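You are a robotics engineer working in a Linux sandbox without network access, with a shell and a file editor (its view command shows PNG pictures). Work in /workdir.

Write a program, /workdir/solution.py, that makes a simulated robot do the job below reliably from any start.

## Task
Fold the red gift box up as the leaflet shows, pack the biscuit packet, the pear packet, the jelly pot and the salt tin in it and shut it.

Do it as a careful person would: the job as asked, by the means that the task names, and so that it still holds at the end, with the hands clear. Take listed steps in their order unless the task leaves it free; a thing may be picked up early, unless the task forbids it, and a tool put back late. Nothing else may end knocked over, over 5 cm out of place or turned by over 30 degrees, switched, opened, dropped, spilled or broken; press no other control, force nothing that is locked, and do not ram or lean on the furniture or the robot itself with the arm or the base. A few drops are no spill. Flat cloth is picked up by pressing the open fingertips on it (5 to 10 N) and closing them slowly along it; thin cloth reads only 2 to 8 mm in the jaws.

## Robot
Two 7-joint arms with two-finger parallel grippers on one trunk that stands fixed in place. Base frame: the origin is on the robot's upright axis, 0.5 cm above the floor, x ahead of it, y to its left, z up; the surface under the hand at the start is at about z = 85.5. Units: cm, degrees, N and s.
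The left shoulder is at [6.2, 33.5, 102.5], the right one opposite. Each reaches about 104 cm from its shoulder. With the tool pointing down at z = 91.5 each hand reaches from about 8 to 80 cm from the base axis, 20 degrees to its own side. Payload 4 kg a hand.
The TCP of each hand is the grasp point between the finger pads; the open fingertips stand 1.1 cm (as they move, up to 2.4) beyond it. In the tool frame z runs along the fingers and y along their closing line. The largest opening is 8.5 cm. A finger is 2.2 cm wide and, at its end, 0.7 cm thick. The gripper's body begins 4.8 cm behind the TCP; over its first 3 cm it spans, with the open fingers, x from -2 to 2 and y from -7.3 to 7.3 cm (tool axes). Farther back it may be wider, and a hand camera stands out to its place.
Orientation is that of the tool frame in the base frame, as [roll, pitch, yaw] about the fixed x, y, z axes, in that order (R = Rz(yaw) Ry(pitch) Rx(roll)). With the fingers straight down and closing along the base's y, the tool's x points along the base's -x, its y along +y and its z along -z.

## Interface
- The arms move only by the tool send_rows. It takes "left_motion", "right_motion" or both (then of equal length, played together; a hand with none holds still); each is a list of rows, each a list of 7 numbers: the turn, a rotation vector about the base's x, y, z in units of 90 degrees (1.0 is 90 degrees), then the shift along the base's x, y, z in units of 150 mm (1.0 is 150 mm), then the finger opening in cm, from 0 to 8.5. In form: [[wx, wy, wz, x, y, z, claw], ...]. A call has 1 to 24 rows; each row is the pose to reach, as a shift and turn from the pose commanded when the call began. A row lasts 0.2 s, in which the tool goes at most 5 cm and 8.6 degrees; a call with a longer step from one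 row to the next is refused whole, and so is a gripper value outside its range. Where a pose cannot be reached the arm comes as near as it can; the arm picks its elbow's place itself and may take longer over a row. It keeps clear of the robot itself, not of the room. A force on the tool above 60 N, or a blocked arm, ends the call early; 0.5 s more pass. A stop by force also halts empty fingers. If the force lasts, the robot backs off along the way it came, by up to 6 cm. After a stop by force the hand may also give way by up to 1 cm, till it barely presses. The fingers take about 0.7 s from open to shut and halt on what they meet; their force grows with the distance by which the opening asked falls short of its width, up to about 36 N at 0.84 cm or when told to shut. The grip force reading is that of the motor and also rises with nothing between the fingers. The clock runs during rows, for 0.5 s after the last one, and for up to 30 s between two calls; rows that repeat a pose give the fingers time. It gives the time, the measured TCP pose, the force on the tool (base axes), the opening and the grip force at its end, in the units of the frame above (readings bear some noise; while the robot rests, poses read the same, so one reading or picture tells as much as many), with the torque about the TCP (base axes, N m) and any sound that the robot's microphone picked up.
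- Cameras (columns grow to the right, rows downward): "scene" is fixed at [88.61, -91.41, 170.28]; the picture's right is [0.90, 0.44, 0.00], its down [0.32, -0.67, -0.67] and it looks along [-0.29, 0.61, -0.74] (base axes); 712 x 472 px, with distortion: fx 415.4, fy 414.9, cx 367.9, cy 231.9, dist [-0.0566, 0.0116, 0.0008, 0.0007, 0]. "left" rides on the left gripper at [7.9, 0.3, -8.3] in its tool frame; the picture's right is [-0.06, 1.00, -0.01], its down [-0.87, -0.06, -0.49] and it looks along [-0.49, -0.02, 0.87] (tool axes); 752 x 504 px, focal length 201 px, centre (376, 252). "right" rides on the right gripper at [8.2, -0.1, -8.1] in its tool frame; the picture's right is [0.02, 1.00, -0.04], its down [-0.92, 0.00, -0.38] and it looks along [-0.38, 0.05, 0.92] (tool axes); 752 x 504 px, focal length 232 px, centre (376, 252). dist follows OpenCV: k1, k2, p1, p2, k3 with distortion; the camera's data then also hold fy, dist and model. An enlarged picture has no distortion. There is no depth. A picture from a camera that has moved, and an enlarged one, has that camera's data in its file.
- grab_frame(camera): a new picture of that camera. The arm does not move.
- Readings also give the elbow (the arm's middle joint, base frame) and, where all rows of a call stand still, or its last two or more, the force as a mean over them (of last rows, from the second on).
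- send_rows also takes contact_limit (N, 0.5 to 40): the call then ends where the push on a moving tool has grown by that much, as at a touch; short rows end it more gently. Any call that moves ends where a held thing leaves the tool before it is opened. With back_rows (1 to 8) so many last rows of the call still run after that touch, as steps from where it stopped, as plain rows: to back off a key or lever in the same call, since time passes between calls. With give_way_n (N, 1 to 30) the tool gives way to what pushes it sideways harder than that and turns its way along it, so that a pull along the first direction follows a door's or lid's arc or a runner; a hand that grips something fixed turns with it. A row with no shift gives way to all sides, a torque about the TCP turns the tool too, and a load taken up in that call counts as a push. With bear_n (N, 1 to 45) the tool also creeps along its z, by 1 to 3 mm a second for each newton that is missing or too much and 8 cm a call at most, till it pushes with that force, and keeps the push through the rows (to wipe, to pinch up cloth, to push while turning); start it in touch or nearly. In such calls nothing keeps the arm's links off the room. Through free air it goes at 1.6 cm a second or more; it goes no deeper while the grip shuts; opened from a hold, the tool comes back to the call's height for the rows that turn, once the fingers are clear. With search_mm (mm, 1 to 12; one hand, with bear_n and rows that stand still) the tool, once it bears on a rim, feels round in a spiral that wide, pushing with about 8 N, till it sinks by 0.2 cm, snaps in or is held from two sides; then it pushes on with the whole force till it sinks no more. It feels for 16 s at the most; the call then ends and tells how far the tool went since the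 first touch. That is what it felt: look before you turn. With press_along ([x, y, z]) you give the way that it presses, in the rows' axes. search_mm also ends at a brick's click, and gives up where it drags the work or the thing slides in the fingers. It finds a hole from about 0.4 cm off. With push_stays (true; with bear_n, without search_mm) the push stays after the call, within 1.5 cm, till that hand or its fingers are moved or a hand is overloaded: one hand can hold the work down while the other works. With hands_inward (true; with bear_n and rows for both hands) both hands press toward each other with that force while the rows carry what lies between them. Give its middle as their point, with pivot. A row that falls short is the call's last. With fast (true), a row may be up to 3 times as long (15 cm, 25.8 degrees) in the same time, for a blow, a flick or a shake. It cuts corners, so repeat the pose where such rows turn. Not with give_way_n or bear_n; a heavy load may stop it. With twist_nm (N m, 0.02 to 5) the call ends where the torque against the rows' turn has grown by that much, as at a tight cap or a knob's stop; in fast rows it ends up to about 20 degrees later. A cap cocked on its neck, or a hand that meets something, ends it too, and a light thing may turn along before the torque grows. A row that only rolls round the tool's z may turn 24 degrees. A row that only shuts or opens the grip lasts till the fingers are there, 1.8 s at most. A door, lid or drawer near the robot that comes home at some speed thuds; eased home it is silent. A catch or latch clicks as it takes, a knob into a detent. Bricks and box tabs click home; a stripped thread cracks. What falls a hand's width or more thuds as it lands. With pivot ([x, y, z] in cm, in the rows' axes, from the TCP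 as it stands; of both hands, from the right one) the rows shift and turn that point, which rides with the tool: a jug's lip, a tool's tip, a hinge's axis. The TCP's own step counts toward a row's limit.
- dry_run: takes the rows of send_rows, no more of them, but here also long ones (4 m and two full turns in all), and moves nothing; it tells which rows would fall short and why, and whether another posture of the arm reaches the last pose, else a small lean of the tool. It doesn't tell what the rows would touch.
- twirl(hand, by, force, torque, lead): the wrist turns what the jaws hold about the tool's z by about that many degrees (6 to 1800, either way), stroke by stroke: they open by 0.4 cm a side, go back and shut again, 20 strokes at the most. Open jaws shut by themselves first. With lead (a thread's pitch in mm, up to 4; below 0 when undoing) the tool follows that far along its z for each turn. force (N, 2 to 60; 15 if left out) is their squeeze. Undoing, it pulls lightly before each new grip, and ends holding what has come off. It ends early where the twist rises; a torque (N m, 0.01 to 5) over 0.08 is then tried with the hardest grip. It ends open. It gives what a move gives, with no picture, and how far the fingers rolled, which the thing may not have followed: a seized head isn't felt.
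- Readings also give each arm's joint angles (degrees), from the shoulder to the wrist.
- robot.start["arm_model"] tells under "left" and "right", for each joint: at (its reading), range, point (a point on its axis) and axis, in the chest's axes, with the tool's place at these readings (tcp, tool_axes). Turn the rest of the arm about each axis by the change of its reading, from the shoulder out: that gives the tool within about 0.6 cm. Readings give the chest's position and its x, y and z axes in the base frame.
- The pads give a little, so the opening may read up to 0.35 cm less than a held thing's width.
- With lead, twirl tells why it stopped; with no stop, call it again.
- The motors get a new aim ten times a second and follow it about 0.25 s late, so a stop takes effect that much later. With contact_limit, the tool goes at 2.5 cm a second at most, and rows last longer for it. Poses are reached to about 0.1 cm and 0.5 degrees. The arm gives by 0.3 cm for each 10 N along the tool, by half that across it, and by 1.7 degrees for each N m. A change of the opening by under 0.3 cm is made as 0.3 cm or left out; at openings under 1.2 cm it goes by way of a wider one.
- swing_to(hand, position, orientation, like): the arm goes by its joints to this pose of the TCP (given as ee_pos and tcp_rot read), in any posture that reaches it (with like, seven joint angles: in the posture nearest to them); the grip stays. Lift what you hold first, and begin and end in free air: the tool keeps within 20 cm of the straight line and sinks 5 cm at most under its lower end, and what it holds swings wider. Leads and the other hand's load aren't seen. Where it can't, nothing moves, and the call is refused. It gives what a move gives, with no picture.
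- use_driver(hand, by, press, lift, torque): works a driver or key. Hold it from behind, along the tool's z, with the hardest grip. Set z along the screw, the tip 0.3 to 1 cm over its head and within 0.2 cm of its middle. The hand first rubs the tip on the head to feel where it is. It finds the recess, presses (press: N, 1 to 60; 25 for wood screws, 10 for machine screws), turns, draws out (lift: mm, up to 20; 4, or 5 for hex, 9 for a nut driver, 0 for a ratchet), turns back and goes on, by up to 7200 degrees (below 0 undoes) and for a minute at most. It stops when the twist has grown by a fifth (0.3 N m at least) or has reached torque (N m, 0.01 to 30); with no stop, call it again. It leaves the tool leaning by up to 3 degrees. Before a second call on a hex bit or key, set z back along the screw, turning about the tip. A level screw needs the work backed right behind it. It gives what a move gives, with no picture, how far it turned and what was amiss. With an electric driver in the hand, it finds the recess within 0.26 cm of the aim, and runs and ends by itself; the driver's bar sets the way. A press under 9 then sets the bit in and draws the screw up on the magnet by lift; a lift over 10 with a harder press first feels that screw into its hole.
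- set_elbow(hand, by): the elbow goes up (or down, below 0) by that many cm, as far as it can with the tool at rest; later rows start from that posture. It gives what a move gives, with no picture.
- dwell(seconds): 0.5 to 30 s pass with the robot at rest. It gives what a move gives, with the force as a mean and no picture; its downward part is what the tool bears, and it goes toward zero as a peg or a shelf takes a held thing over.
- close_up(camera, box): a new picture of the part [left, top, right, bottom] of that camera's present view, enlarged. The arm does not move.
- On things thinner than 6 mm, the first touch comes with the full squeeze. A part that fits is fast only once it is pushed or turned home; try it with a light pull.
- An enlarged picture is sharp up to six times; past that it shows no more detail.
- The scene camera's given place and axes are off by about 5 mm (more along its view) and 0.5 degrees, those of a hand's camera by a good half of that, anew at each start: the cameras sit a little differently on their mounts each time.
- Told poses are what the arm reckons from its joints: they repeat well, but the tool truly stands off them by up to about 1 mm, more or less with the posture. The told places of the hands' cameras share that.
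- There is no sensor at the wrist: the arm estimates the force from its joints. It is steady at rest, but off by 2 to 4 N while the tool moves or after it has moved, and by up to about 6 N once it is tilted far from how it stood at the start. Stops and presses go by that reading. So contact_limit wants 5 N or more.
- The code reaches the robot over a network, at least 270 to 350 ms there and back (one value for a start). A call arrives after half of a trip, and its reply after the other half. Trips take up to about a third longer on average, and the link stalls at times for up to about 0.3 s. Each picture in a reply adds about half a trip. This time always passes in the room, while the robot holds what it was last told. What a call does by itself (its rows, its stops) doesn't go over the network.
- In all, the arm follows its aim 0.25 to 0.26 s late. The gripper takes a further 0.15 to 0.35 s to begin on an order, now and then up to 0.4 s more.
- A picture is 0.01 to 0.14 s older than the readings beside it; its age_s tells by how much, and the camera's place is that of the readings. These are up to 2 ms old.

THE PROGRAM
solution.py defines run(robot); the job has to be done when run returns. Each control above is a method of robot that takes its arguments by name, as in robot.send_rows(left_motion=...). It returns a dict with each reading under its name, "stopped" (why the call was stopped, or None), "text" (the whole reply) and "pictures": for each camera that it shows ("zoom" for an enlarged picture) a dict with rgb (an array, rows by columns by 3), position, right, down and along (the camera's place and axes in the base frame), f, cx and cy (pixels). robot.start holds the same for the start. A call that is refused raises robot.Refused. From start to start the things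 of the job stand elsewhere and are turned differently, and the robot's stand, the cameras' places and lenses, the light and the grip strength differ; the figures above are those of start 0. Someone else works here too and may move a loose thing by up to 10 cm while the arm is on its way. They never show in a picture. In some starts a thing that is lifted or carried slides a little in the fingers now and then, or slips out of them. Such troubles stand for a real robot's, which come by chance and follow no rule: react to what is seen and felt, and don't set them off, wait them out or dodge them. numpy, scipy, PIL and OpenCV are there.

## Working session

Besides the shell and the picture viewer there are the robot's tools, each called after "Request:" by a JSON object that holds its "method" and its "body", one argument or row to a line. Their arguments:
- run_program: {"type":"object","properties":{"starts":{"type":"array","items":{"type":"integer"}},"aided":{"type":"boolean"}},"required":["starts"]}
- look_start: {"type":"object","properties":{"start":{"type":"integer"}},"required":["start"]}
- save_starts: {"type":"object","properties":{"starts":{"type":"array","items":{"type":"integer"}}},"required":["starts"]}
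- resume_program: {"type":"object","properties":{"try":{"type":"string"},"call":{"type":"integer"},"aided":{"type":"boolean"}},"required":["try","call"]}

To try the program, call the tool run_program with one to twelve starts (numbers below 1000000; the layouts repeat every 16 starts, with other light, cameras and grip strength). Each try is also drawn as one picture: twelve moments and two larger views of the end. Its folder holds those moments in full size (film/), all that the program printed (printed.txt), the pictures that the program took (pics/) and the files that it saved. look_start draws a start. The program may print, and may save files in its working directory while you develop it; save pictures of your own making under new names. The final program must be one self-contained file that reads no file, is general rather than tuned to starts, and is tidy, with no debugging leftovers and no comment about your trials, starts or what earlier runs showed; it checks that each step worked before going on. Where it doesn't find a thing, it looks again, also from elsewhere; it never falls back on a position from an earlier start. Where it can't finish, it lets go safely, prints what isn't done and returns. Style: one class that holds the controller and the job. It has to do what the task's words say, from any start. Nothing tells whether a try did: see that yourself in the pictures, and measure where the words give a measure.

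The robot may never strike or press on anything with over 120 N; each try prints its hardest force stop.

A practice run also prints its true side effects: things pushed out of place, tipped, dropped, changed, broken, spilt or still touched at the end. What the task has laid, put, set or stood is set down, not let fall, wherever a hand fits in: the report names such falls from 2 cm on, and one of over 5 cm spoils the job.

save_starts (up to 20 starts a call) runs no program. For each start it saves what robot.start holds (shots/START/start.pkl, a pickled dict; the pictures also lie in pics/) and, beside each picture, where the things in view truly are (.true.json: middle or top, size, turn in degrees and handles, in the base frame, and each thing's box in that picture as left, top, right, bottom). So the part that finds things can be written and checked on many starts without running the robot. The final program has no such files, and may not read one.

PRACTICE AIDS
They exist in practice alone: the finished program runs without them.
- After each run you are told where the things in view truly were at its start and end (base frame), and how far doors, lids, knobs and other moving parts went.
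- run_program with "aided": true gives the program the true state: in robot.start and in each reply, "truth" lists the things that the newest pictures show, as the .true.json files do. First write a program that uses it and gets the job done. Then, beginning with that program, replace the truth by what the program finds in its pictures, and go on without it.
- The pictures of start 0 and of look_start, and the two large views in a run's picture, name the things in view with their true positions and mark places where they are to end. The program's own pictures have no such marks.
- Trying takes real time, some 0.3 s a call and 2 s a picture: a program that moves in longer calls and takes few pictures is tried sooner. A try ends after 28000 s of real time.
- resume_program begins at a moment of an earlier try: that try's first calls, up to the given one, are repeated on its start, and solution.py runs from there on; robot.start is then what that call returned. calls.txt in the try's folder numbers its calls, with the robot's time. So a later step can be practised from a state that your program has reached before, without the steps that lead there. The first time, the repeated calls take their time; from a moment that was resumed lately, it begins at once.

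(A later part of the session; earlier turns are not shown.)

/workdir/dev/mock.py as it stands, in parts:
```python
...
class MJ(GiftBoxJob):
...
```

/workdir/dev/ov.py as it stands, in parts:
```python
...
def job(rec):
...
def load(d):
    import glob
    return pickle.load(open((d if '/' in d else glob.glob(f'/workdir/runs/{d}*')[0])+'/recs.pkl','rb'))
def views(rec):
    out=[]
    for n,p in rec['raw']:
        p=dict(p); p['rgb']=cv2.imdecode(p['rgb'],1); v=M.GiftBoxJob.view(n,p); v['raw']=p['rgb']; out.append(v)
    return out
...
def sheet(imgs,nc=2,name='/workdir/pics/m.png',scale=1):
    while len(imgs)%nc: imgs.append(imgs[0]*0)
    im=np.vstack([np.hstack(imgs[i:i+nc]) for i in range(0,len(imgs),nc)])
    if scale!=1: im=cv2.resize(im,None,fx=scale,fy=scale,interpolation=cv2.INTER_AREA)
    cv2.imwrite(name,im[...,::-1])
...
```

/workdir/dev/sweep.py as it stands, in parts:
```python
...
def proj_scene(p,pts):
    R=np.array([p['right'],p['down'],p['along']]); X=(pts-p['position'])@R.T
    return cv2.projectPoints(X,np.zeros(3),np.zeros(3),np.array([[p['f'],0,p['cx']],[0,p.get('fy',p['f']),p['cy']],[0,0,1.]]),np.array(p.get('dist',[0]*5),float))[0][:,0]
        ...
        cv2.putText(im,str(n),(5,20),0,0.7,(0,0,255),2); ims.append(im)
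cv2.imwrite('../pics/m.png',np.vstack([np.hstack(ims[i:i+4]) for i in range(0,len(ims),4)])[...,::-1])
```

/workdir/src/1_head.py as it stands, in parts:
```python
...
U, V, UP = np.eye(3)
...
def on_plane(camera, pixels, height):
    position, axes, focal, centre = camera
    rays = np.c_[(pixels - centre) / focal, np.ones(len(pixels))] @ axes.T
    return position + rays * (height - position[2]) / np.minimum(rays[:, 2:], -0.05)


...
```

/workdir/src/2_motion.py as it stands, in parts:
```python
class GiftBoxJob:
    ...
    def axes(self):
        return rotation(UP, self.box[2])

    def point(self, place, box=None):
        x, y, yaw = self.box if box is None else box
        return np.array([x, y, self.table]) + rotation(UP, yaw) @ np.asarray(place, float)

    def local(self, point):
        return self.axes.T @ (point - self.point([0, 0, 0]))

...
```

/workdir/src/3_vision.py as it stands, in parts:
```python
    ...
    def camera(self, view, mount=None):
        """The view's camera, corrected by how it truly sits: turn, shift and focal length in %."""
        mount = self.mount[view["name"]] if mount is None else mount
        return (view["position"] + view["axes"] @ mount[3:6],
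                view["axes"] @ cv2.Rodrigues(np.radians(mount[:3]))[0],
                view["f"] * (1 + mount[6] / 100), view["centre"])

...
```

View /workdir/pics/m.png

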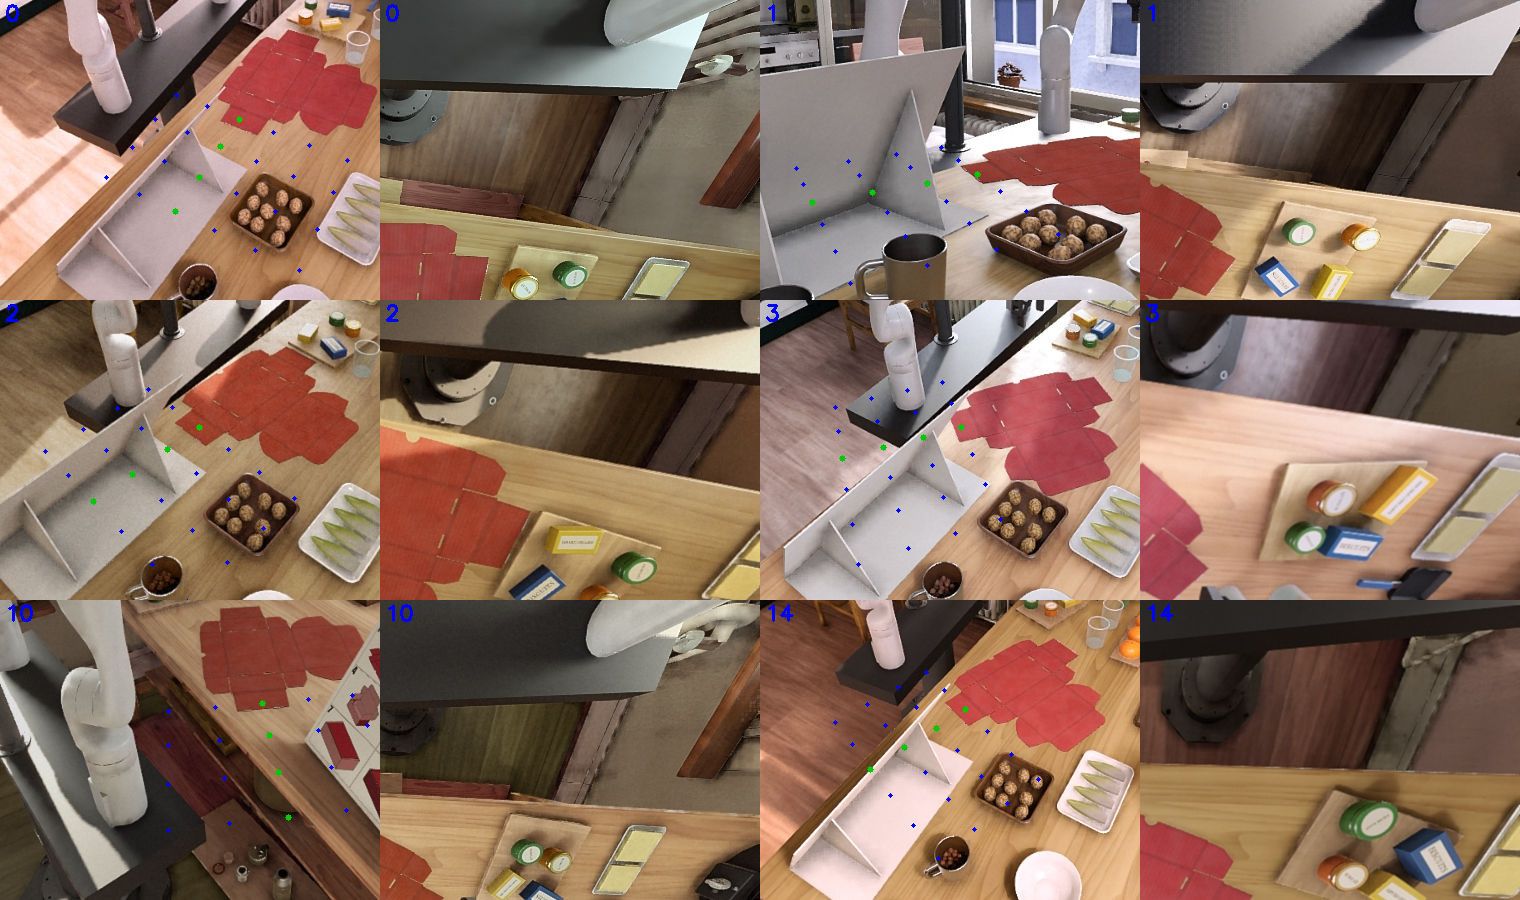

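```bash
cd /workdir/dev && python3 - <<'EOF'
from ov import *
recs=load('042_'); ims=[]; C=[]
for r in recs:
    for v in views(r) if r['n'] in (18,134,46) else []:
        if v['name']=='right':
            im=v['raw'].copy(); cv2.putText(im,f"{len(C)}",(5,20),0,0.7,(255,255,0),2); ims.append(im); C.append(job(recs[0]).camera(v))
pickle.dump((C,recs[0]['state']),open('/tmp/c.pkl','wb')); sheet([ims[i] for i in (0,1,2,4)])
EOF
```

```text
(no output)
```

View /workdir/pics/m.png

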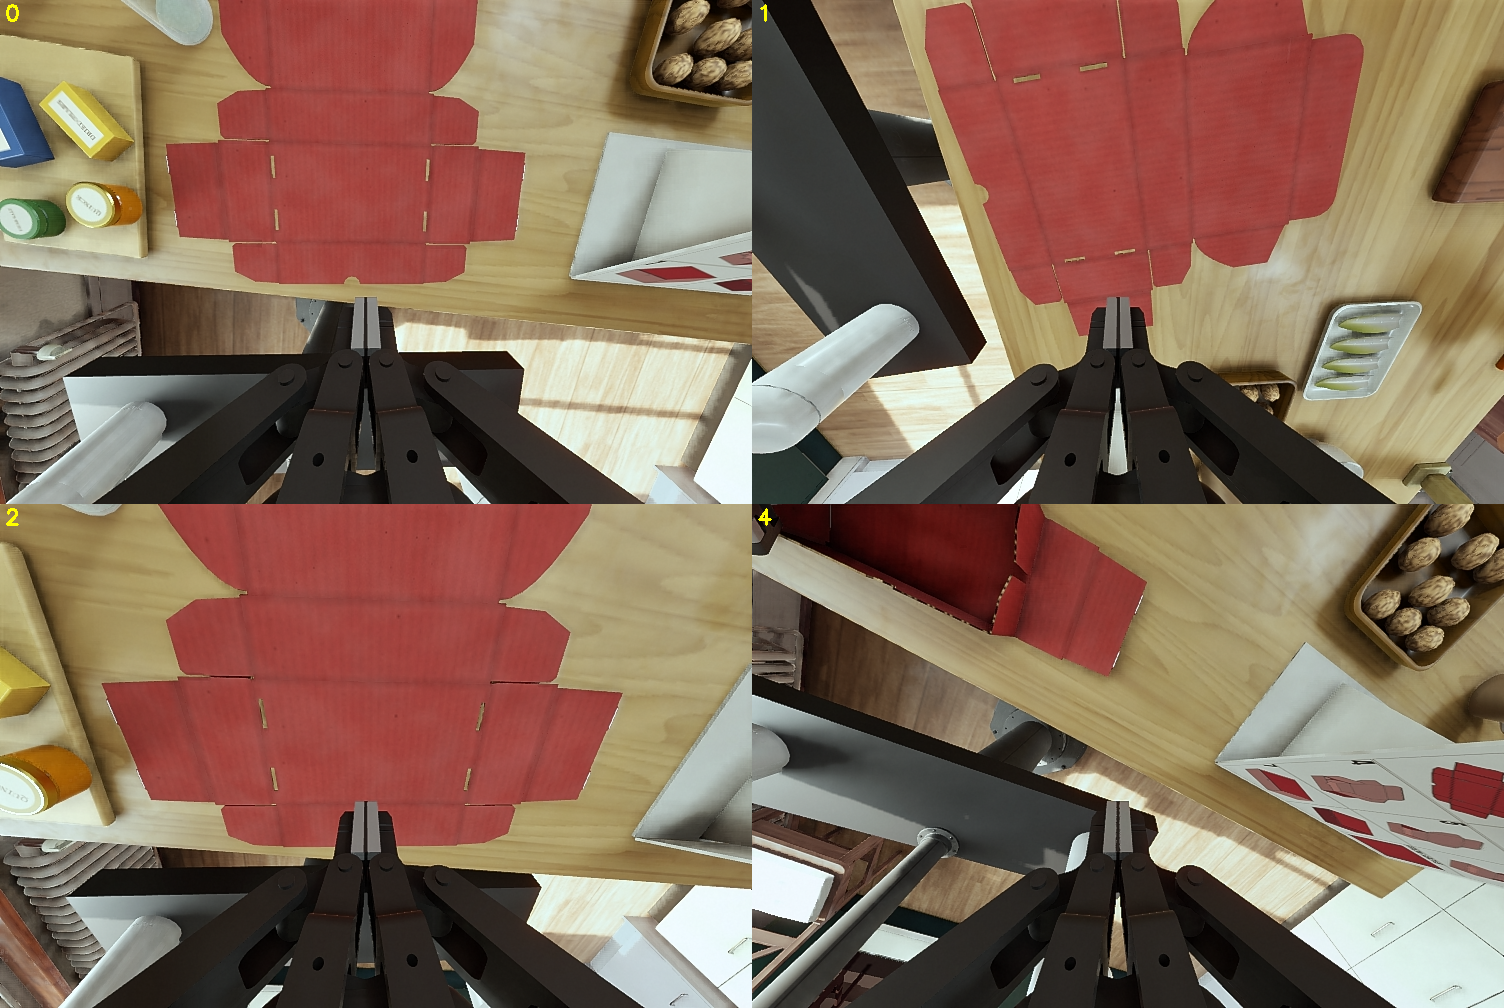

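```bash
cd /workdir/dev && python3 - <<'EOF'
from chk import *
C,st=pickle.load(open('/tmp/c.pkl','rb')); j=MJ(0); j.box=j.tb
a,b=on_plane(C[0],np.array([[570,277],[608,131.]]),j.table+0.3); print(j.local(a),j.local(b))
nrm=np.cross(b-a,UP)
def hit(cam,px):
    r=cam[1]@np.r_[(np.array(px)-cam[3])/cam[2],1]; return j.local(cam[0]+r*((a-cam[0])@nrm)/(r@nrm)).round(1)
print(hit(C[0],(750,231)),hit(C[4],(750,741-504)),hit(C[0],(668,151)))
def proj_scene(p,pts):
    R=np.array([p['right'],p['down'],p['along']]); X=(pts-p['position'])@R.T
    return cv2.projectPoints(X,np.zeros(3),np.zeros(3),np.array([[p['f'],0,p['cx']],[0,p.get('fy',p['f']),p['cy']],[0,0,1.]]),np.array(p.get('dist',[0]*5),float))[0][:,0]
p=j.robot.start['pictures']['scene']; print(hit((np.array(p['position']),np.array([p['right'],p['down'],p['along']]).T,p['f'],np.array([p['cx'],p['cy']])),(322,218)))
ims=[]
for n in range(16):
    j=MJ(n); j.box=j.tb; p=j.robot.start['pictures']['scene']
    u,v=np.meshgrid(np.arange(35,-25,-0.2),np.arange(15,-60,-0.2),indexing='ij')
    g=j.point([0,0,0])+np.stack([u,v,0*u],-1).reshape(-1,3)@j.axes.T; q=proj_scene(p,g).reshape(*u.shape,2).astype(np.float32)
    im=cv2.remap(np.array(p['rgb'],np.uint8),q[...,0],q[...,1],cv2.INTER_CUBIC)
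    for uu in range(-20,31,10):
        for vv in range(-50,11,10): cv2.circle(im,(int((15-vv)*5),int((35-uu)*5)),2,(0,0,255) if uu and vv else (0,160,0),-1)
    cv2.putText(im,str(n),(5,20),0,0.7,(0,0,255),2); ims.append(im)
cv2.imwrite('../pics/m.png',np.vstack([np.hstack(ims[i:i+4]) for i in range(0,len(ims),4)])[...,::-1])
EOF
```

```text
[-11.23451503 -30.68196454   0.3       ] [  7.87512051 -32.33791464   0.3       ]
[ -3.3 -31.4  14. ] [  0.8 -31.7  21.5] [  4.  -32.    7.2]
[  3.9 -32.   24.8]
```

View /workdir/pics/m.png

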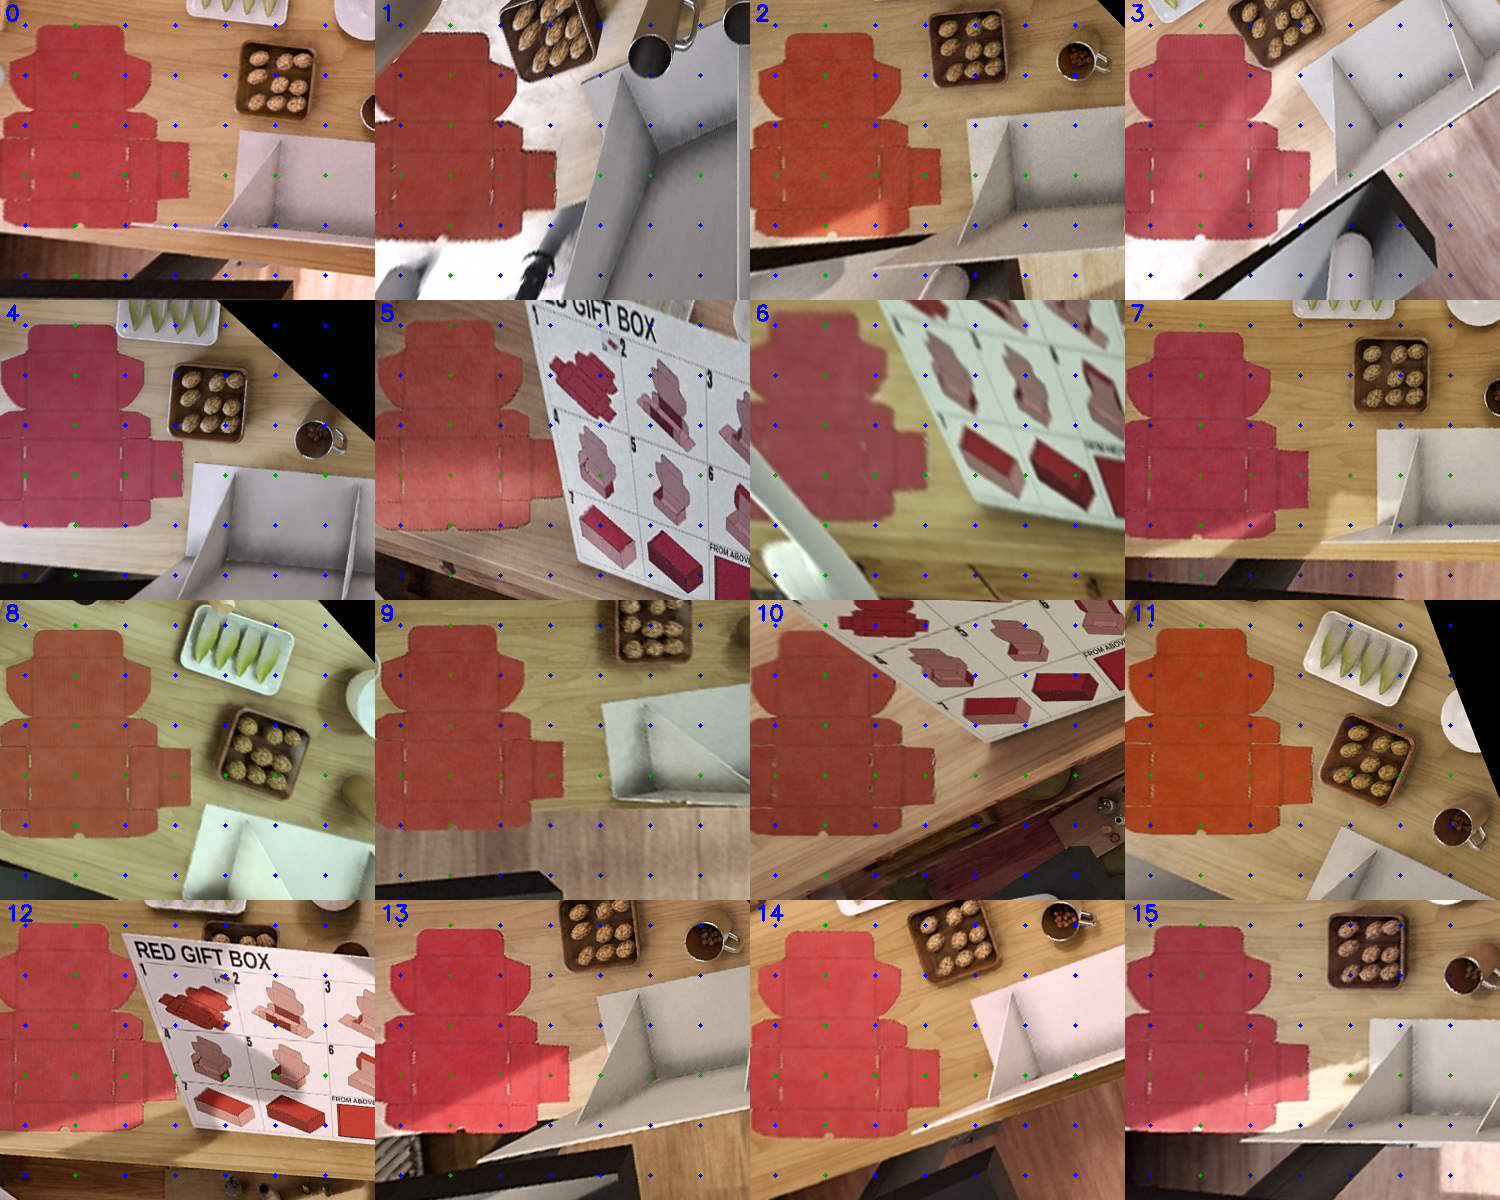

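```bash
cd /workdir && wc -l src/* dev/*.py && cat src/1_head.py src/2_motion.py
```

```text
   246 src/1_head.py
   145 src/2_motion.py
   215 src/3_vision.py
   311 src/4_fold.py
   208 src/5_pack.py
    58 src/6_shut.py
    10 src/9_tail.py
    10 dev/_res.py
    38 dev/chk.py
    20 dev/col.py
    80 dev/dbg.py
    17 dev/e1.py
    46 dev/e10.py
    54 dev/e11.py
    33 dev/e2.py
    24 dev/e3.py
    25 dev/e4.py
     2 dev/e5.py
     6 dev/e6.py
    34 dev/e7.py
    12 dev/e8.py
    35 dev/e9.py
    51 dev/fit0.py
    99 dev/lib.py
  1193 dev/main.py
    93 dev/mock.py
    45 dev/ov.py
    13 dev/ov2.py
   103 dev/ph.py
    15 dev/sweep.py
    11 dev/t_lab.py
    41 dev/t_lab0.py
    11 dev/t_loc.py
     9 dev/t_spot.py
    13 dev/vis.py
    20 dev/x1.py
  3346 total
"""Fold the red gift box, pack the four things in it and shut it.

Most places are given in the box frame: the origin is on the table under the
middle of the box's floor, u runs toward the lid, v to the left and z up.
Units are cm, degrees and N.
"""
import contextlib
import itertools
from collections import namedtuple

import cv2
import numpy as np
from scipy.ndimage import map_coordinates
from scipy.spatial.transform import Rotation

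U, V, UP = np.eye(3)
SIDE = {"left": 1, "right": -1}
OTHER = {"left": "right", "right": "left"}
SHOULDER = {hand: np.array([6.2, 33.5 * s, 102.5]) for hand, s in SIDE.items()}
JOINT_SIGNS = {hand: np.resize([s, 1], 7) for hand, s in SIDE.items()}
UPPER_ARM, FOREARM, WRIST_TO_TCP = 42.0, 31.4, 31.0
NEAREST, FARTHEST = 27.0, 70.0  # usable distance from shoulder to wrist
STIFFNESS = 15.0                # N per cm that a hand is held off its aim
PAD = 1.1                       # half a finger's width
FINGER = 1.3                    # a finger's thickness above its tip
CARD = 0.2
EDGE_NOISE = 0.25               # of one outline point, allowing for errors that neighbours share
CREASE_TIME = 8.0               # a fold held this long keeps 60 % of its angle
LID_HINGE = np.array([6.2, 0.0, 5.9])
LID = 12.0

# What is packed, in order: width over length, height, the tint of the label's
# border, the hand's lean, and the place (u) and side (v) in the box.
Kind = namedtuple("Kind", "slim height tint lean u side")
KINDS = {
    "biscuit packet": Kind(0.60, 2.6, (-0.58, -0.22, 0.78), 20, 0.4, 1),
    "pear packet": Kind(0.57, 2.45, (0.48, 0.33, -0.81), 20, 0.4, -1),
    "jelly pot": Kind(1.0, 3.2, (0.61, 0.15, -0.78), 20, 2.9, 0),
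    "salt tin": Kind(1.0, 2.6, (-0.23, 0.79, -0.56), 10, -2.2, 0),
}
Thing = namedtuple("Thing", "top yaw length")


def mirrored(half):
    return half + [(u, -v) for u, v in reversed(half)]


def cut_pattern():
    """The flat blank: name -> (parent, point on the hinge, outward way, outline)."""
    wall = [(6.1, 9.85), (11.93, 9.85)]
    ear = [(6.35, 9.85), (6.35, 15.1), (6.7, 15.55), (10.15, 15.55), (11.59, 13.0), (11.77, 9.85)]
    wing = [(12.15, 9.25), (12.58, 10.82), (13.7, 12.06), (15.32, 13.24), (17.18, 14.27),
            (21.66, 14.27), (23.45, 9.25)]
    panels = {
        "floor": (None, (0, 0), (1, 0), mirrored([(-6.1, 10.05), (6.1, 10.05)])),
        "front": ("floor", (-6.1, 0), (-1, 0),
                  mirrored([(-u, v) for u, v in wall] + [(-11.93, 1.1), (-11.0, 0.5)])),
        "back": ("floor", (6.1, 0), (1, 0), mirrored(wall)),
        "lid": ("back", (11.93, 0), (1, 0), mirrored([(11.93, 9.25), (23.9, 9.25)])),
        "tuck": ("lid", (23.9, 0), (1, 0), mirrored([(23.9, 8.86), (27.6, 8.86), (29.15, 7.3)])),
    }
    for side, s in SIDE.items():
        for name, parent, hinge, outline in (
                ("front ear", "front", 9.85, [(-u, v) for u, v in ear]),
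                ("back ear", "back", 9.85, ear),
                ("wing", "lid", 9.25, wing),
                ("wall", "floor", 10.1, [(-6.05, 10.05), (-6.05, 15.9), (6.05, 15.9), (6.05, 10.05)]),
                ("rim", f"{side} wall", 15.9, [(-5.9, 15.9), (-5.9, 16.35), (5.9, 16.35), (5.9, 15.9)]),
                ("lining", f"{side} rim", 16.35, [(-5.9, 16.35), (-5.6, 22.05), (5.6, 22.05), (5.9, 16.35)])):
            panels[f"{side} {name}"] = (parent, (0, s * hinge), (0, s), [(u, s * v) for u, v in outline])
    return panels


PANELS = cut_pattern()


def sin(angle):
    return np.sin(np.radians(angle))


def cos(angle):
    return np.cos(np.radians(angle))


def unit(vector):
    return np.asarray(vector, float) / np.linalg.norm(vector, axis=-1, keepdims=True)


def heading(angle):
    return np.array([cos(angle), sin(angle), 0.0])


def azimuth(vector):
    return np.degrees(np.arctan2(vector[1], vector[0]))


def wrapped(angle):
    return (angle + 180) % 360 - 180


def rotation(axis, angle):
    return cv2.Rodrigues(unit(axis) * np.radians(angle))[0]


def tool(yaw, lean=0.0, toward=0.0):
    """Fingers down, the camera's side toward `yaw`, the wrist leaning to the azimuth `toward`."""
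    return rotation(heading(toward + 90), lean) @ rotation(UP, yaw) @ np.diag([1.0, -1.0, -1.0])


def tip_length(gap):
    """How far the fingertips stand beyond the TCP at this opening."""
    return np.sqrt(5.7 ** 2 - (gap / 2 - 0.55) ** 2) - 3.27


def fingertip(pose):
    position, axes, gap = pose
    return position + axes[:, 2] * tip_length(gap)


def shifted(pose, shift):
    return pose[0] + shift, pose[1], pose[2]


def backed(pose, distance):
    return shifted(pose, -distance * pose[1][:, 2])


def opened(pose, gap):
    return pose[0], pose[1], gap


def turned(pose, point, axis, angle):
    turn = rotation(axis, angle)
    return point + turn @ (pose[0] - point), turn @ pose[1], pose[2]


def arc(pose, point, axis, angle, step=4.0):
    count = max(1, int(np.ceil(abs(angle) / step)))
    return [turned(pose, point, axis, angle * (i + 1) / count) for i in range(count)]


def arm_line(hand, pose):
    """From the shoulder to the wrist."""
    return backed(pose, WRIST_TO_TCP)[0] - SHOULDER[hand]


def stretch(hand, pose):
    return np.linalg.norm(arm_line(hand, pose))


def relaxed(hand, pose):
    """The pose, leant about the fingertip toward the shoulder as far as its reach needs."""
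    tip = fingertip(pose)
    for _ in range(20):
        if stretch(hand, pose) > FARTHEST:
            pose = turned(pose, tip, np.cross(UP, SHOULDER[hand] - tip), 2)
    return pose


def pose_of(hand, joints, gap=0.0):
    position, axes = SHOULDER[hand], np.eye(3)
    for angle, axis, length in zip(joints, (-UP, V, UP, V, UP, V, UP), (0, 0, UPPER_ARM, 0, FOREARM, 0, WRIST_TO_TCP)):
        axes = axes @ rotation(axis, angle)
        position = position + length * axes[:, 2]
    return position, axes * [-1, -1, 1], gap


def posture(hand, pose):
    """Joint angles for the pose: the elbow up, and the wrist as far from its end stops as can be."""
    line, span = arm_line(hand, pose), stretch(hand, pose)
    elbow = np.degrees(np.arccos(min(1, (span ** 2 - UPPER_ARM ** 2 - FOREARM ** 2) / (2 * UPPER_ARM * FOREARM))))
    lift = np.degrees(np.arccos(line[2] / span)) - azimuth([UPPER_ARM + FOREARM * cos(elbow), FOREARM * sin(elbow)])
    arm = [-azimuth(line), lift, 0.0, elbow]
    forearm = rotation(UP, azimuth(line)) @ rotation(V, lift + elbow)
    a, b, c = Rotation.from_matrix(forearm.T @ pose[1] * [-1, -1, 1]).as_euler("ZYZ", degrees=True)
    wrists = (a, b, c), (wrapped(a + 180), -b, wrapped(c + 180))
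    return np.r_[arm, min(wrists, key=lambda wrist: max(1.25 * abs(wrist[0]), abs(wrist[2])))]


def blendable(hand, pose):
    """Position, lean and yaw. The yaw wraps at the wrist's end stop, which blends so avoid."""
    position, axes, _ = pose
    axis = np.cross(axes[:, 2], UP)
    size = max(np.linalg.norm(axis), 1e-9)
    lean = axis / size * np.arctan2(size, -axes[2, 2])
    middle = azimuth(arm_line(hand, pose))
    yaw = middle + wrapped(azimuth(cv2.Rodrigues(-lean)[0] @ axes[:, 0]) - middle)
    return np.r_[position, lean, yaw]


def blend(hand, poses, step, turn):
    """The way on from the first pose, cut into steps of `step` cm and `turn` degrees at most."""
    path = []
    for last, pose in zip(poses, poses[1:]):
        start = blendable(hand, last)
        change = blendable(hand, pose) - start
        angle = np.degrees(np.linalg.norm(change[3:6])) + abs(change[6])
        count = 1 + int(0.999 * max(np.linalg.norm(change[:3]) / step, angle / turn))
        for mix in np.linspace(start, start + change, count + 1)[1:]:
            path.append((mix[:3], cv2.Rodrigues(mix[3:6])[0] @ tool(mix[6]), pose[2]))
    return path


def clearance(pose, points):
    """The least distance from the points to the hand: fingers, links, body, camera and wrist."""
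    half = pose[2] / 2
    low = np.array([[-PAD, half, 0], [-2, half, 3.5], [-2.5, -8, 7], [0, -2.5, 9], [-5.5, -4.5, 10.4]])
    high = np.array([[PAD, half + FINGER, 3.5], [2, half + 2.8, 7], [2.5, 7.3, 11], [9.5, 2.5, 14], [4.5, 4.5, 30]])
    seen = (points - fingertip(pose)) @ pose[1] * [1, 1, -1]
    seen[:, 1] = np.abs(seen[:, 1])
    return np.maximum(low - seen[:, None], seen[:, None] - high).max(axis=2).min()


def edge_points(outline, spacing=0.5):
    """Points along a closed outline, clear of its corners, and the way each edge runs."""
    corners = np.c_[outline, np.zeros(len(outline))]
    points, ways = [], []
    for a, b in zip(corners, np.roll(corners, -1, axis=0)):
        for distance in np.arange(0.4, np.linalg.norm(b - a) - 0.3, spacing):
            ways.append(unit(b - a))
            points.append(a + distance * ways[-1])
    return np.array(points), np.array(ways)


def project(camera, points):
    position, axes, focal, centre = camera
    seen = (points - position) @ axes
    return np.clip(centre + focal * seen[..., :2] / np.maximum(seen[..., 2:], 0.5), -9000, 9000)


def on_plane(camera, pixels, height):
    position, axes, focal, centre = camera
    rays = np.c_[(pixels - centre) / focal, np.ones(len(pixels))] @ axes.T
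    return position + rays * (height - position[2]) / np.minimum(rays[:, 2:], -0.05)


def sample(image, pixels):
    return map_coordinates(image, [pixels[..., 1], pixels[..., 0]], order=1, cval=np.nan)


def redness(rgb):
    """Above 0.25 on the red card and near 0 on wood and grey, in sun and in shade."""
    tint = np.log(rgb + 8) @ np.float32([1, -1.5, 0.5])
    return tint - np.clip(np.percentile(tint[::4, ::4], 30), -0.3, 0.25)


class GiftBoxJob:
    """The controller and the job. A hand's pose is (TCP position, tool axes, opening)."""

    def __init__(self, robot):
        self.robot = robot
        self.reply = robot.start
        self.aim = {hand: opened(self.measured(hand), 8.5) for hand in SIDE}
        self.unloaded = {}
        self.clicks = 0
        self.mount = {name: np.zeros(7) for name in ("left", "right", "scene")}
        self.edges = {name: edge_points(panel[3]) for name, panel in PANELS.items()}
        self.table = 85.5
        self.box = None
        self.blank = None
        self.folds = dict.fromkeys(PANELS, 0.0)
        self.locked = {"floor"}
        self.things = {}
        self.packed = []

    # Frames and readings

    @property
    def axes(self):
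        return rotation(UP, self.box[2])

    def point(self, place, box=None):
        x, y, yaw = self.box if box is None else box
        return np.array([x, y, self.table]) + rotation(UP, yaw) @ np.asarray(place, float)

    def local(self, point):
        return self.axes.T @ (point - self.point([0, 0, 0]))

    def at(self, place, axes, gap=0.0, corner=(0.0, 0.0), box=None):
        """The pose that puts the fingertips' point `corner` (tool x, y) at a place of the box frame."""
        axes = rotation(UP, (self.box if box is None else box)[2]) @ axes
        return self.point(place, box) - axes @ [*corner, tip_length(gap)], axes, gap

    def measured(self, hand):
        axes = Rotation.from_euler("xyz", self.reply[f"{hand}_tcp_rot"], degrees=True).as_matrix()
        return np.array(self.reply[f"{hand}_ee_pos"], float), axes, self.gap(hand)

    def joints(self, hand):
        return JOINT_SIGNS[hand] * self.reply[f"{hand}_joint angles"]

    def gap(self, hand):
        return self.reply[f"{hand}_finger_gap"]

    def force(self, hand):
        """The force on the hand, in the box's axes."""
        return self.axes.T @ self.reply.get(f"{hand}_mean force", self.reply[f"{hand}_contact_force"])

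    # Motion

    def note(self, reply):
        self.reply = reply
        self.clicks += str(reply.get("heard", "")).count("click")

    def resync(self, hand):
        self.aim[hand] = opened(self.measured(hand), self.aim[hand][2])

    def move(self, hand, *poses, step=3.0, turn=8.0, **options):
        """Go through the poses, `step` cm and `turn` degrees a row at most. False if stopped."""
        while poses:
            position, axes, _ = self.aim[hand]
            path = blend(hand, [self.aim[hand], *poses], step, turn)
            part, poses = path[:24], path[24:]
            rows = [np.r_[Rotation.from_matrix(r @ axes.T).as_rotvec(degrees=True) / 90,
                          (p - position) / 15, np.clip(gap, 0, 8.5)].tolist() for p, r, gap in part]
            self.note(self.robot.send_rows(**{f"{hand}_motion": rows}, **options))
            self.aim[hand] = part[-1]
            if self.reply["stopped"] or "out of reach" in self.reply["text"]:
                self.resync(hand)
            if self.reply["stopped"]:
                return False
        return True

    def travel(self, hand, *poses):
        """Move through free air. The fingertip goes straight; the hand turns so that no joint winds up."""
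        path, last, joints = [], self.aim[hand], self.joints(hand)
        for pose in poses:
            goal = posture(hand, pose)
            for share in np.linspace(0, 1, 2 + int(np.abs(goal - joints).max() / 15))[1:-1]:
                between = pose_of(hand, joints + share * (goal - joints), pose[2])
                path.append(shifted(between, (1 - share) * fingertip(last) + share * fingertip(pose) - fingertip(between)))
            path.append(pose)
            last, joints = pose, goal
        self.move(hand, *path, step=4.0)
        if abs(self.joints(hand)[2]) > 35 and joints[1] > 12:
            self.note(self.robot.set_elbow(hand=hand, by=30))
        if np.linalg.norm(self.measured(hand)[0] - last[0]) > 0.2:
            self.resync(hand)
            self.move(hand, last)

    def hop(self, hand, pose):
        """Travel level, at the height of the higher end."""
        rise = pose[0][2] - self.aim[hand][0][2]
        self.travel(hand, shifted(self.aim[hand], rise * UP) if rise > 0 else shifted(pose, -rise * UP), pose)

    def grip(self, hand, gap):
        """Set the opening; gives the opening that the fingers came to."""
        pose = opened(self.aim[hand], gap)
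        self.move(hand, pose, pose)
        return self.gap(hand)

    def wait(self, seconds=CREASE_TIME):
        self.note(self.robot.dwell(seconds=seconds))

    def press(self, hand, force):
        """Bear straight down and keep doing so; the slant offsets the arm's own outward give."""
        outward = heading(azimuth(self.aim[hand][0] - SHOULDER[hand]))
        way = unit(-0.35 * outward - UP)
        self.move(hand, *[self.aim[hand]] * 5, bear_n=force, push_stays=True, press_along=way.tolist())
        self.resync(hand)
        self.unloaded[hand] = self.aim[hand]
        self.aim[hand] = shifted(self.aim[hand], 0.8 * way * force / STIFFNESS)

    def ease(self, hand):
        """End a press without leaving its place."""
        if hand in self.unloaded:
            self.move(hand, self.unloaded.pop(hand), step=1.0)

    def let_go(self, hand, gap=2.5):
        self.ease(hand)
        if gap:
            self.grip(hand, gap)
        clear = shifted(self.aim[hand], 3 * UP)
        self.move(hand, clear, shifted(backed(clear, 4), 3 * UP), step=2.0)
        self.resync(hand)

    def park(self, hand):
        s = SIDE[hand]
        place = [-8, 24, 16] if hand == "left" else [-10, -15, 22]
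        pose = relaxed(hand, self.at(place, tool(-25 * s, 25, 150 * s)))
        self.travel(hand, pose)
        self.unwind(hand, pose)

    def unwind(self, hand, pose):
        """Swing the arm to its usual posture for the pose, if it is far from that."""
        like = posture(hand, pose)
        if np.abs(like - self.joints(hand)).max() > 80:
            orientation = Rotation.from_matrix(pose[1]).as_euler("xyz", degrees=True)
            with contextlib.suppress(self.robot.Refused):
                self.note(self.robot.swing_to(hand=hand, position=pose[0].tolist(), orientation=orientation.tolist(),
                                              like=(like * JOINT_SIGNS[hand]).tolist()))
                self.resync(hand)
```

```bash
cd /workdir && cat src/3_vision.py
```

```text
    # Seeing the box

    @staticmethod
    def view(name, picture):
        rgb = cv2.GaussianBlur(np.asarray(picture["rgb"], np.float32), (0, 0), 0.8)
        return {"name": name, "rgb": rgb, "red": redness(rgb), "f": picture["f"],
                "centre": np.array([picture["cx"], picture["cy"]]) - 0.5,
                "position": np.array(picture["position"], float),
                "axes": np.column_stack([picture[key] for key in ("right", "down", "along")])}

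    def snap(self, name):
        return self.view(name, self.robot.grab_frame(camera=name)["pictures"][name])

    def camera(self, view, mount=None):
        """The view's camera, corrected by how it truly sits: turn, shift and focal length in %."""
        mount = self.mount[view["name"]] if mount is None else mount
        return (view["position"] + view["axes"] @ mount[3:6],
                view["axes"] @ cv2.Rodrigues(np.radians(mount[:3]))[0],
                view["f"] * (1 + mount[6] / 100), view["centre"])

    def assemble(self, box, folds):
        """For each panel, the turn and shift that take it from the cut pattern to the base frame."""
        placed = {None: (rotation(UP, box[2]), self.point([0, 0, CARD / 2], box))}
        for name, (parent, hinge, way, _) in PANELS.items():
            turn, shift = placed[parent]
            hinge = np.array([*hinge, 0.0])
            fold = rotation([way[1], -way[0], 0], folds[name])
            placed[name] = turn @ fold, shift + turn @ (hinge - fold @ hinge)
        del placed[None]
        return placed

    @staticmethod
    def silhouette(camera, placed, shape):
        mask = np.zeros(shape, np.uint8)
        for name, (turn, shift) in placed.items():
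            pixels = project(camera, np.array(PANELS[name][3]) @ turn[:, :2].T + shift)
            cv2.fillPoly(mask, [np.int32(np.round(pixels * 16))], 1, shift=4)
        return mask

    def overlap(self, views, box, folds):
        """Red pixels less plainly other ones that the box would cover; a dark gripper may hide it."""
        placed, total = self.assemble(box, folds), 0.0
        for view in views:
            if "vote" not in view:
                view["vote"] = np.where(view["red"] > 0.25, 1.0, -1.0 * (view["rgb"][..., 0] > 85))
            total += view["vote"][self.silhouette(self.camera(view), placed, view["red"].shape) > 0].sum()
        return total

    def rim_points(self, camera, placed):
        """Points along every panel's edge, on the face that the camera sees, and the edges' ways."""
        points, ways = [], []
        for name, (turn, shift) in placed.items():
            face = turn[:, 2] * np.sign(turn[:, 2] @ (camera[0] - shift)) * CARD / 2
            points.append(self.edges[name][0] @ turn.T + shift + face)
            ways.append(self.edges[name][1] @ turn.T)
        return np.vstack(points), np.vstack(ways)

    def match_edges(self, view, reach):
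        """Find the card's outline within `reach` cm of where it is expected.

        Gives the rim points' indices, the pixels found and the outward normals, scaled to cm.
        """
        camera, placed = self.camera(view), self.assemble(self.box, self.folds)
        mask = self.silhouette(camera, placed, view["red"].shape).astype(np.float32)
        points, ways = self.rim_points(camera, placed)
        pixels = project(camera, points)
        scale = np.maximum((points - camera[0]) @ camera[1][:, 2], 0.5) / camera[2]
        normals = unit(project(camera, points + 0.05 * ways) - pixels + 1e-9)[:, ::-1] * [1, -1]
        ahead, behind = (np.max([sample(mask, pixels + s * d * normals) for d in (3, 6)], axis=0) for s in (1, -1))
        normals[ahead > behind] *= -1
        index = np.flatnonzero((np.minimum(ahead, behind) < 0.1) & (scale * camera[2] > 5))
        pixels, normals, scale = pixels[index], normals[index], scale[index]
        offsets = np.linspace(-reach, reach, 61) / scale[:, None]

        def profile(image, extra):
            return sample(image, pixels[:, None] + (offsets + extra)[..., None] * normals[:, None])

        contrast = view["rgb"] @ np.float32([1, -1.6, 0])
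        slope = profile(contrast, -0.7) - profile(contrast, 0.7)
        plausible = ((profile(view["red"], -2) > 0.28) & (profile(view["red"], 2) < 0.22)
                     & (profile(view["rgb"][..., 0], 3) > 0.8 * profile(view["rgb"][..., 0], -3)))
        slope = np.where(plausible, slope, 0)
        best = slope.argmax(axis=1)
        good = (slope.max(axis=1) > 5) & (best > 0) & (best < 60)
        found = pixels + offsets[np.arange(len(best)), best, None] * normals
        return index[good], found[good], (normals * scale[:, None])[good]

    def fit(self, views, loose, cameras=()):
        """Fit the box's place, the `loose` folds (name -> spread) and the cameras' mounts to the outline.

        Gives the number of outline points that agree with the result.
        """
        expected = np.r_[self.box, [self.folds[name] for name in loose], np.zeros(7 * len(cameras))]
        spread = np.r_[0.6, 0.6, 2.5, list(loose.values()), [0.3, 0.3, 0.3, 0.25, 0.25, 0.35, 0.4] * len(cameras)]

        def errors(change):
            state = expected + change * spread
            self.box = state[:3]
            self.folds.update(zip(loose, state[3:]))
            self.mount.update(zip(cameras, state[3 + len(loose):].reshape(-1, 7)))
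            placed, parts = self.assemble(self.box, self.folds), []
            for view, (index, found, normals) in zip(views, matches):
                camera = self.camera(view)
                pixels = project(camera, self.rim_points(camera, placed)[0][index])
                parts.append(((pixels - found) * normals).sum(axis=1))
            return np.concatenate(parts)

        change, identity = np.zeros(len(spread)), np.eye(len(spread))
        for reach in (1.2, 0.8, 0.5, 0.3, 0.3):
            matches = [self.match_edges(view, reach) for view in views]
            base, start = errors(change), change
            slopes = np.column_stack([(errors(change + 1e-3 * step) - base) / 1e-3 for step in identity])
            for _ in range(6):
                weighted = slopes.T / EDGE_NOISE ** 2 / (1 + (4 * (base + slopes @ (change - start)) / reach) ** 2)
                change = np.linalg.solve(weighted @ slopes + identity, weighted @ (slopes @ start - base))
            agreeing = np.sum(np.abs(errors(change)) < 0.1)
        return agreeing

    def search(self, views, stride):
        """Climb to the place where the box covers the most red."""
        box = self.box
        best = self.overlap(views, box, self.folds)
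        while stride > 0.4:
            trials = [box + s * stride * step for step in np.diag([1.0, 1.0, 4.0]) for s in (1, -1)]
            scores = [self.overlap(views, trial, self.folds) for trial in trials]
            if max(scores) > best:
                box, best = trials[np.argmax(scores)], max(scores)
            else:
                stride /= 2
        return box

    def look(self, hands, *doubtful):
        """Measure anew where the box stands, and how far the `doubtful` panels are folded."""
        views = [self.snap(hand) for hand in hands.split()]
        self.locate(views, doubtful)
        return views

    def locate(self, views, doubtful):
        expected = dict(self.folds)
        loose = {name: 8.0 if name in doubtful else 2.0 for name in PANELS if name not in self.locked}

        def attempt(box, **folds):
            self.box, self.folds = box, {**expected, **folds}
            agreeing = self.fit(views, loose)
            return agreeing, self.box, {name: self.folds[name] for name in doubtful}

        first = self.box
        agreeing, box, folds = attempt(first)
        rivals = [(1.15 * agreeing + 5, box, folds)]
        for name in doubtful:
            angle = max(expected[name] + np.arange(-120, 61, 6),
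                        key=lambda a: self.overlap(views, first, {**expected, name: a}) - 3 * abs(a - expected[name]))
            if abs(angle - folds[name]) > 7:
                rivals.append(attempt(first, **{name: angle}))
        if not self.unloaded:
            self.box, self.folds = first, expected
            rivals.append(attempt(self.search(views, 4.0)))
        _, self.box, folds = max(rivals, key=lambda rival: rival[0])
        self.folds = {**expected, **folds}

    def spot_blank(self, views):
        """Slide the cut pattern over a map of the table's red; gives the best place and its share of red."""
        xs, ys = np.arange(0.0, 110.0), np.arange(-80.0, 80.0)
        grid = np.stack([*np.meshgrid(xs, ys), np.full((len(ys), len(xs)), self.table)], axis=-1)
        seen = np.array([sample(view["red"], project(self.camera(view), grid)) for view in views])
        red = np.float32((seen > 0.25).sum(axis=0) / np.maximum(np.isfinite(seen).sum(axis=0), 1))
        best = (0.0, None)
        for yaw in range(-180, 180, 3):
            pattern = np.zeros((69, 69), np.float32)
            for *_, outline in PANELS.values():
                corners = np.array(outline) @ rotation(UP, yaw)[:2, :2].T + 34
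                cv2.fillPoly(pattern, [np.int32(np.round(corners * 16))], 1, shift=4)
            kernel = (2 * pattern - cv2.dilate(pattern, np.ones((7, 7)))) / pattern.sum()
            _, share, _, (i, j) = cv2.minMaxLoc(cv2.filter2D(red, -1, kernel, borderType=cv2.BORDER_CONSTANT))
            if share > best[0]:
                best = (share, np.array([xs[i], ys[j], float(yaw)]))
        return best[1], best[0]

    def survey(self):
        """Find the blank, feel the table's height, and calibrate both hand cameras on the blank."""
        box, share = self.spot_blank([self.view(*entry) for entry in self.robot.start["pictures"].items()])
        for hand, s in SIDE.items():
            self.unwind(hand, (np.array([40.0, 5 + 18 * s, 115]), tool(-25 * s), 0.0))
        if share < 0.45:
            box, share = self.spot_blank([self.snap(name) for name in self.mount])
        self.require(share >= 0.35, "the flat box isn't to be seen")
        self.box = box
        self.park("left")
        views = []
        for place, axes in (([-7, -2, 19], tool(0, 12, 180)), ([3, -6, 17], tool(80))):
            self.travel("right", self.at(place, axes))
            views.append(self.snap("right"))
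        self.box = self.search(views[-1:], 2.0)
        self.fit(views[-1:], {})
        self.travel("right", self.at([0, 0, 3.5], tool(0)))
        self.require(not self.move("right", self.at([0, 0, -3], tool(0)), step=0.3, contact_limit=6),
                     "the table isn't felt")
        self.press("right", 8)
        self.table = fingertip(self.measured("right"))[2] - CARD
        self.let_go("right", 0)
        views.append(self.snap("right"))
        self.park("right")
        for place, axes in (([-4, 12, 17], tool(-20, 30, 140)), ([3, 8, 14], tool(30, 30, 110)),
                            ([4.5, 5.5, 10], tool(90, 35, 90))):
            self.travel("left", relaxed("left", self.at(place, axes)))
            views.append(self.snap("left"))
        self.require(self.fit(views, {}, tuple(SIDE)) > 300, "the flat box's outline doesn't fit")
        self.blank = self.box.copy()
        self.things = self.read_labels(self.view("left", self.robot.start["pictures"]["left"]), self.table + 4)

    @staticmethod
    def require(condition, trouble):
        if not condition:
            raise RuntimeError(trouble)
```

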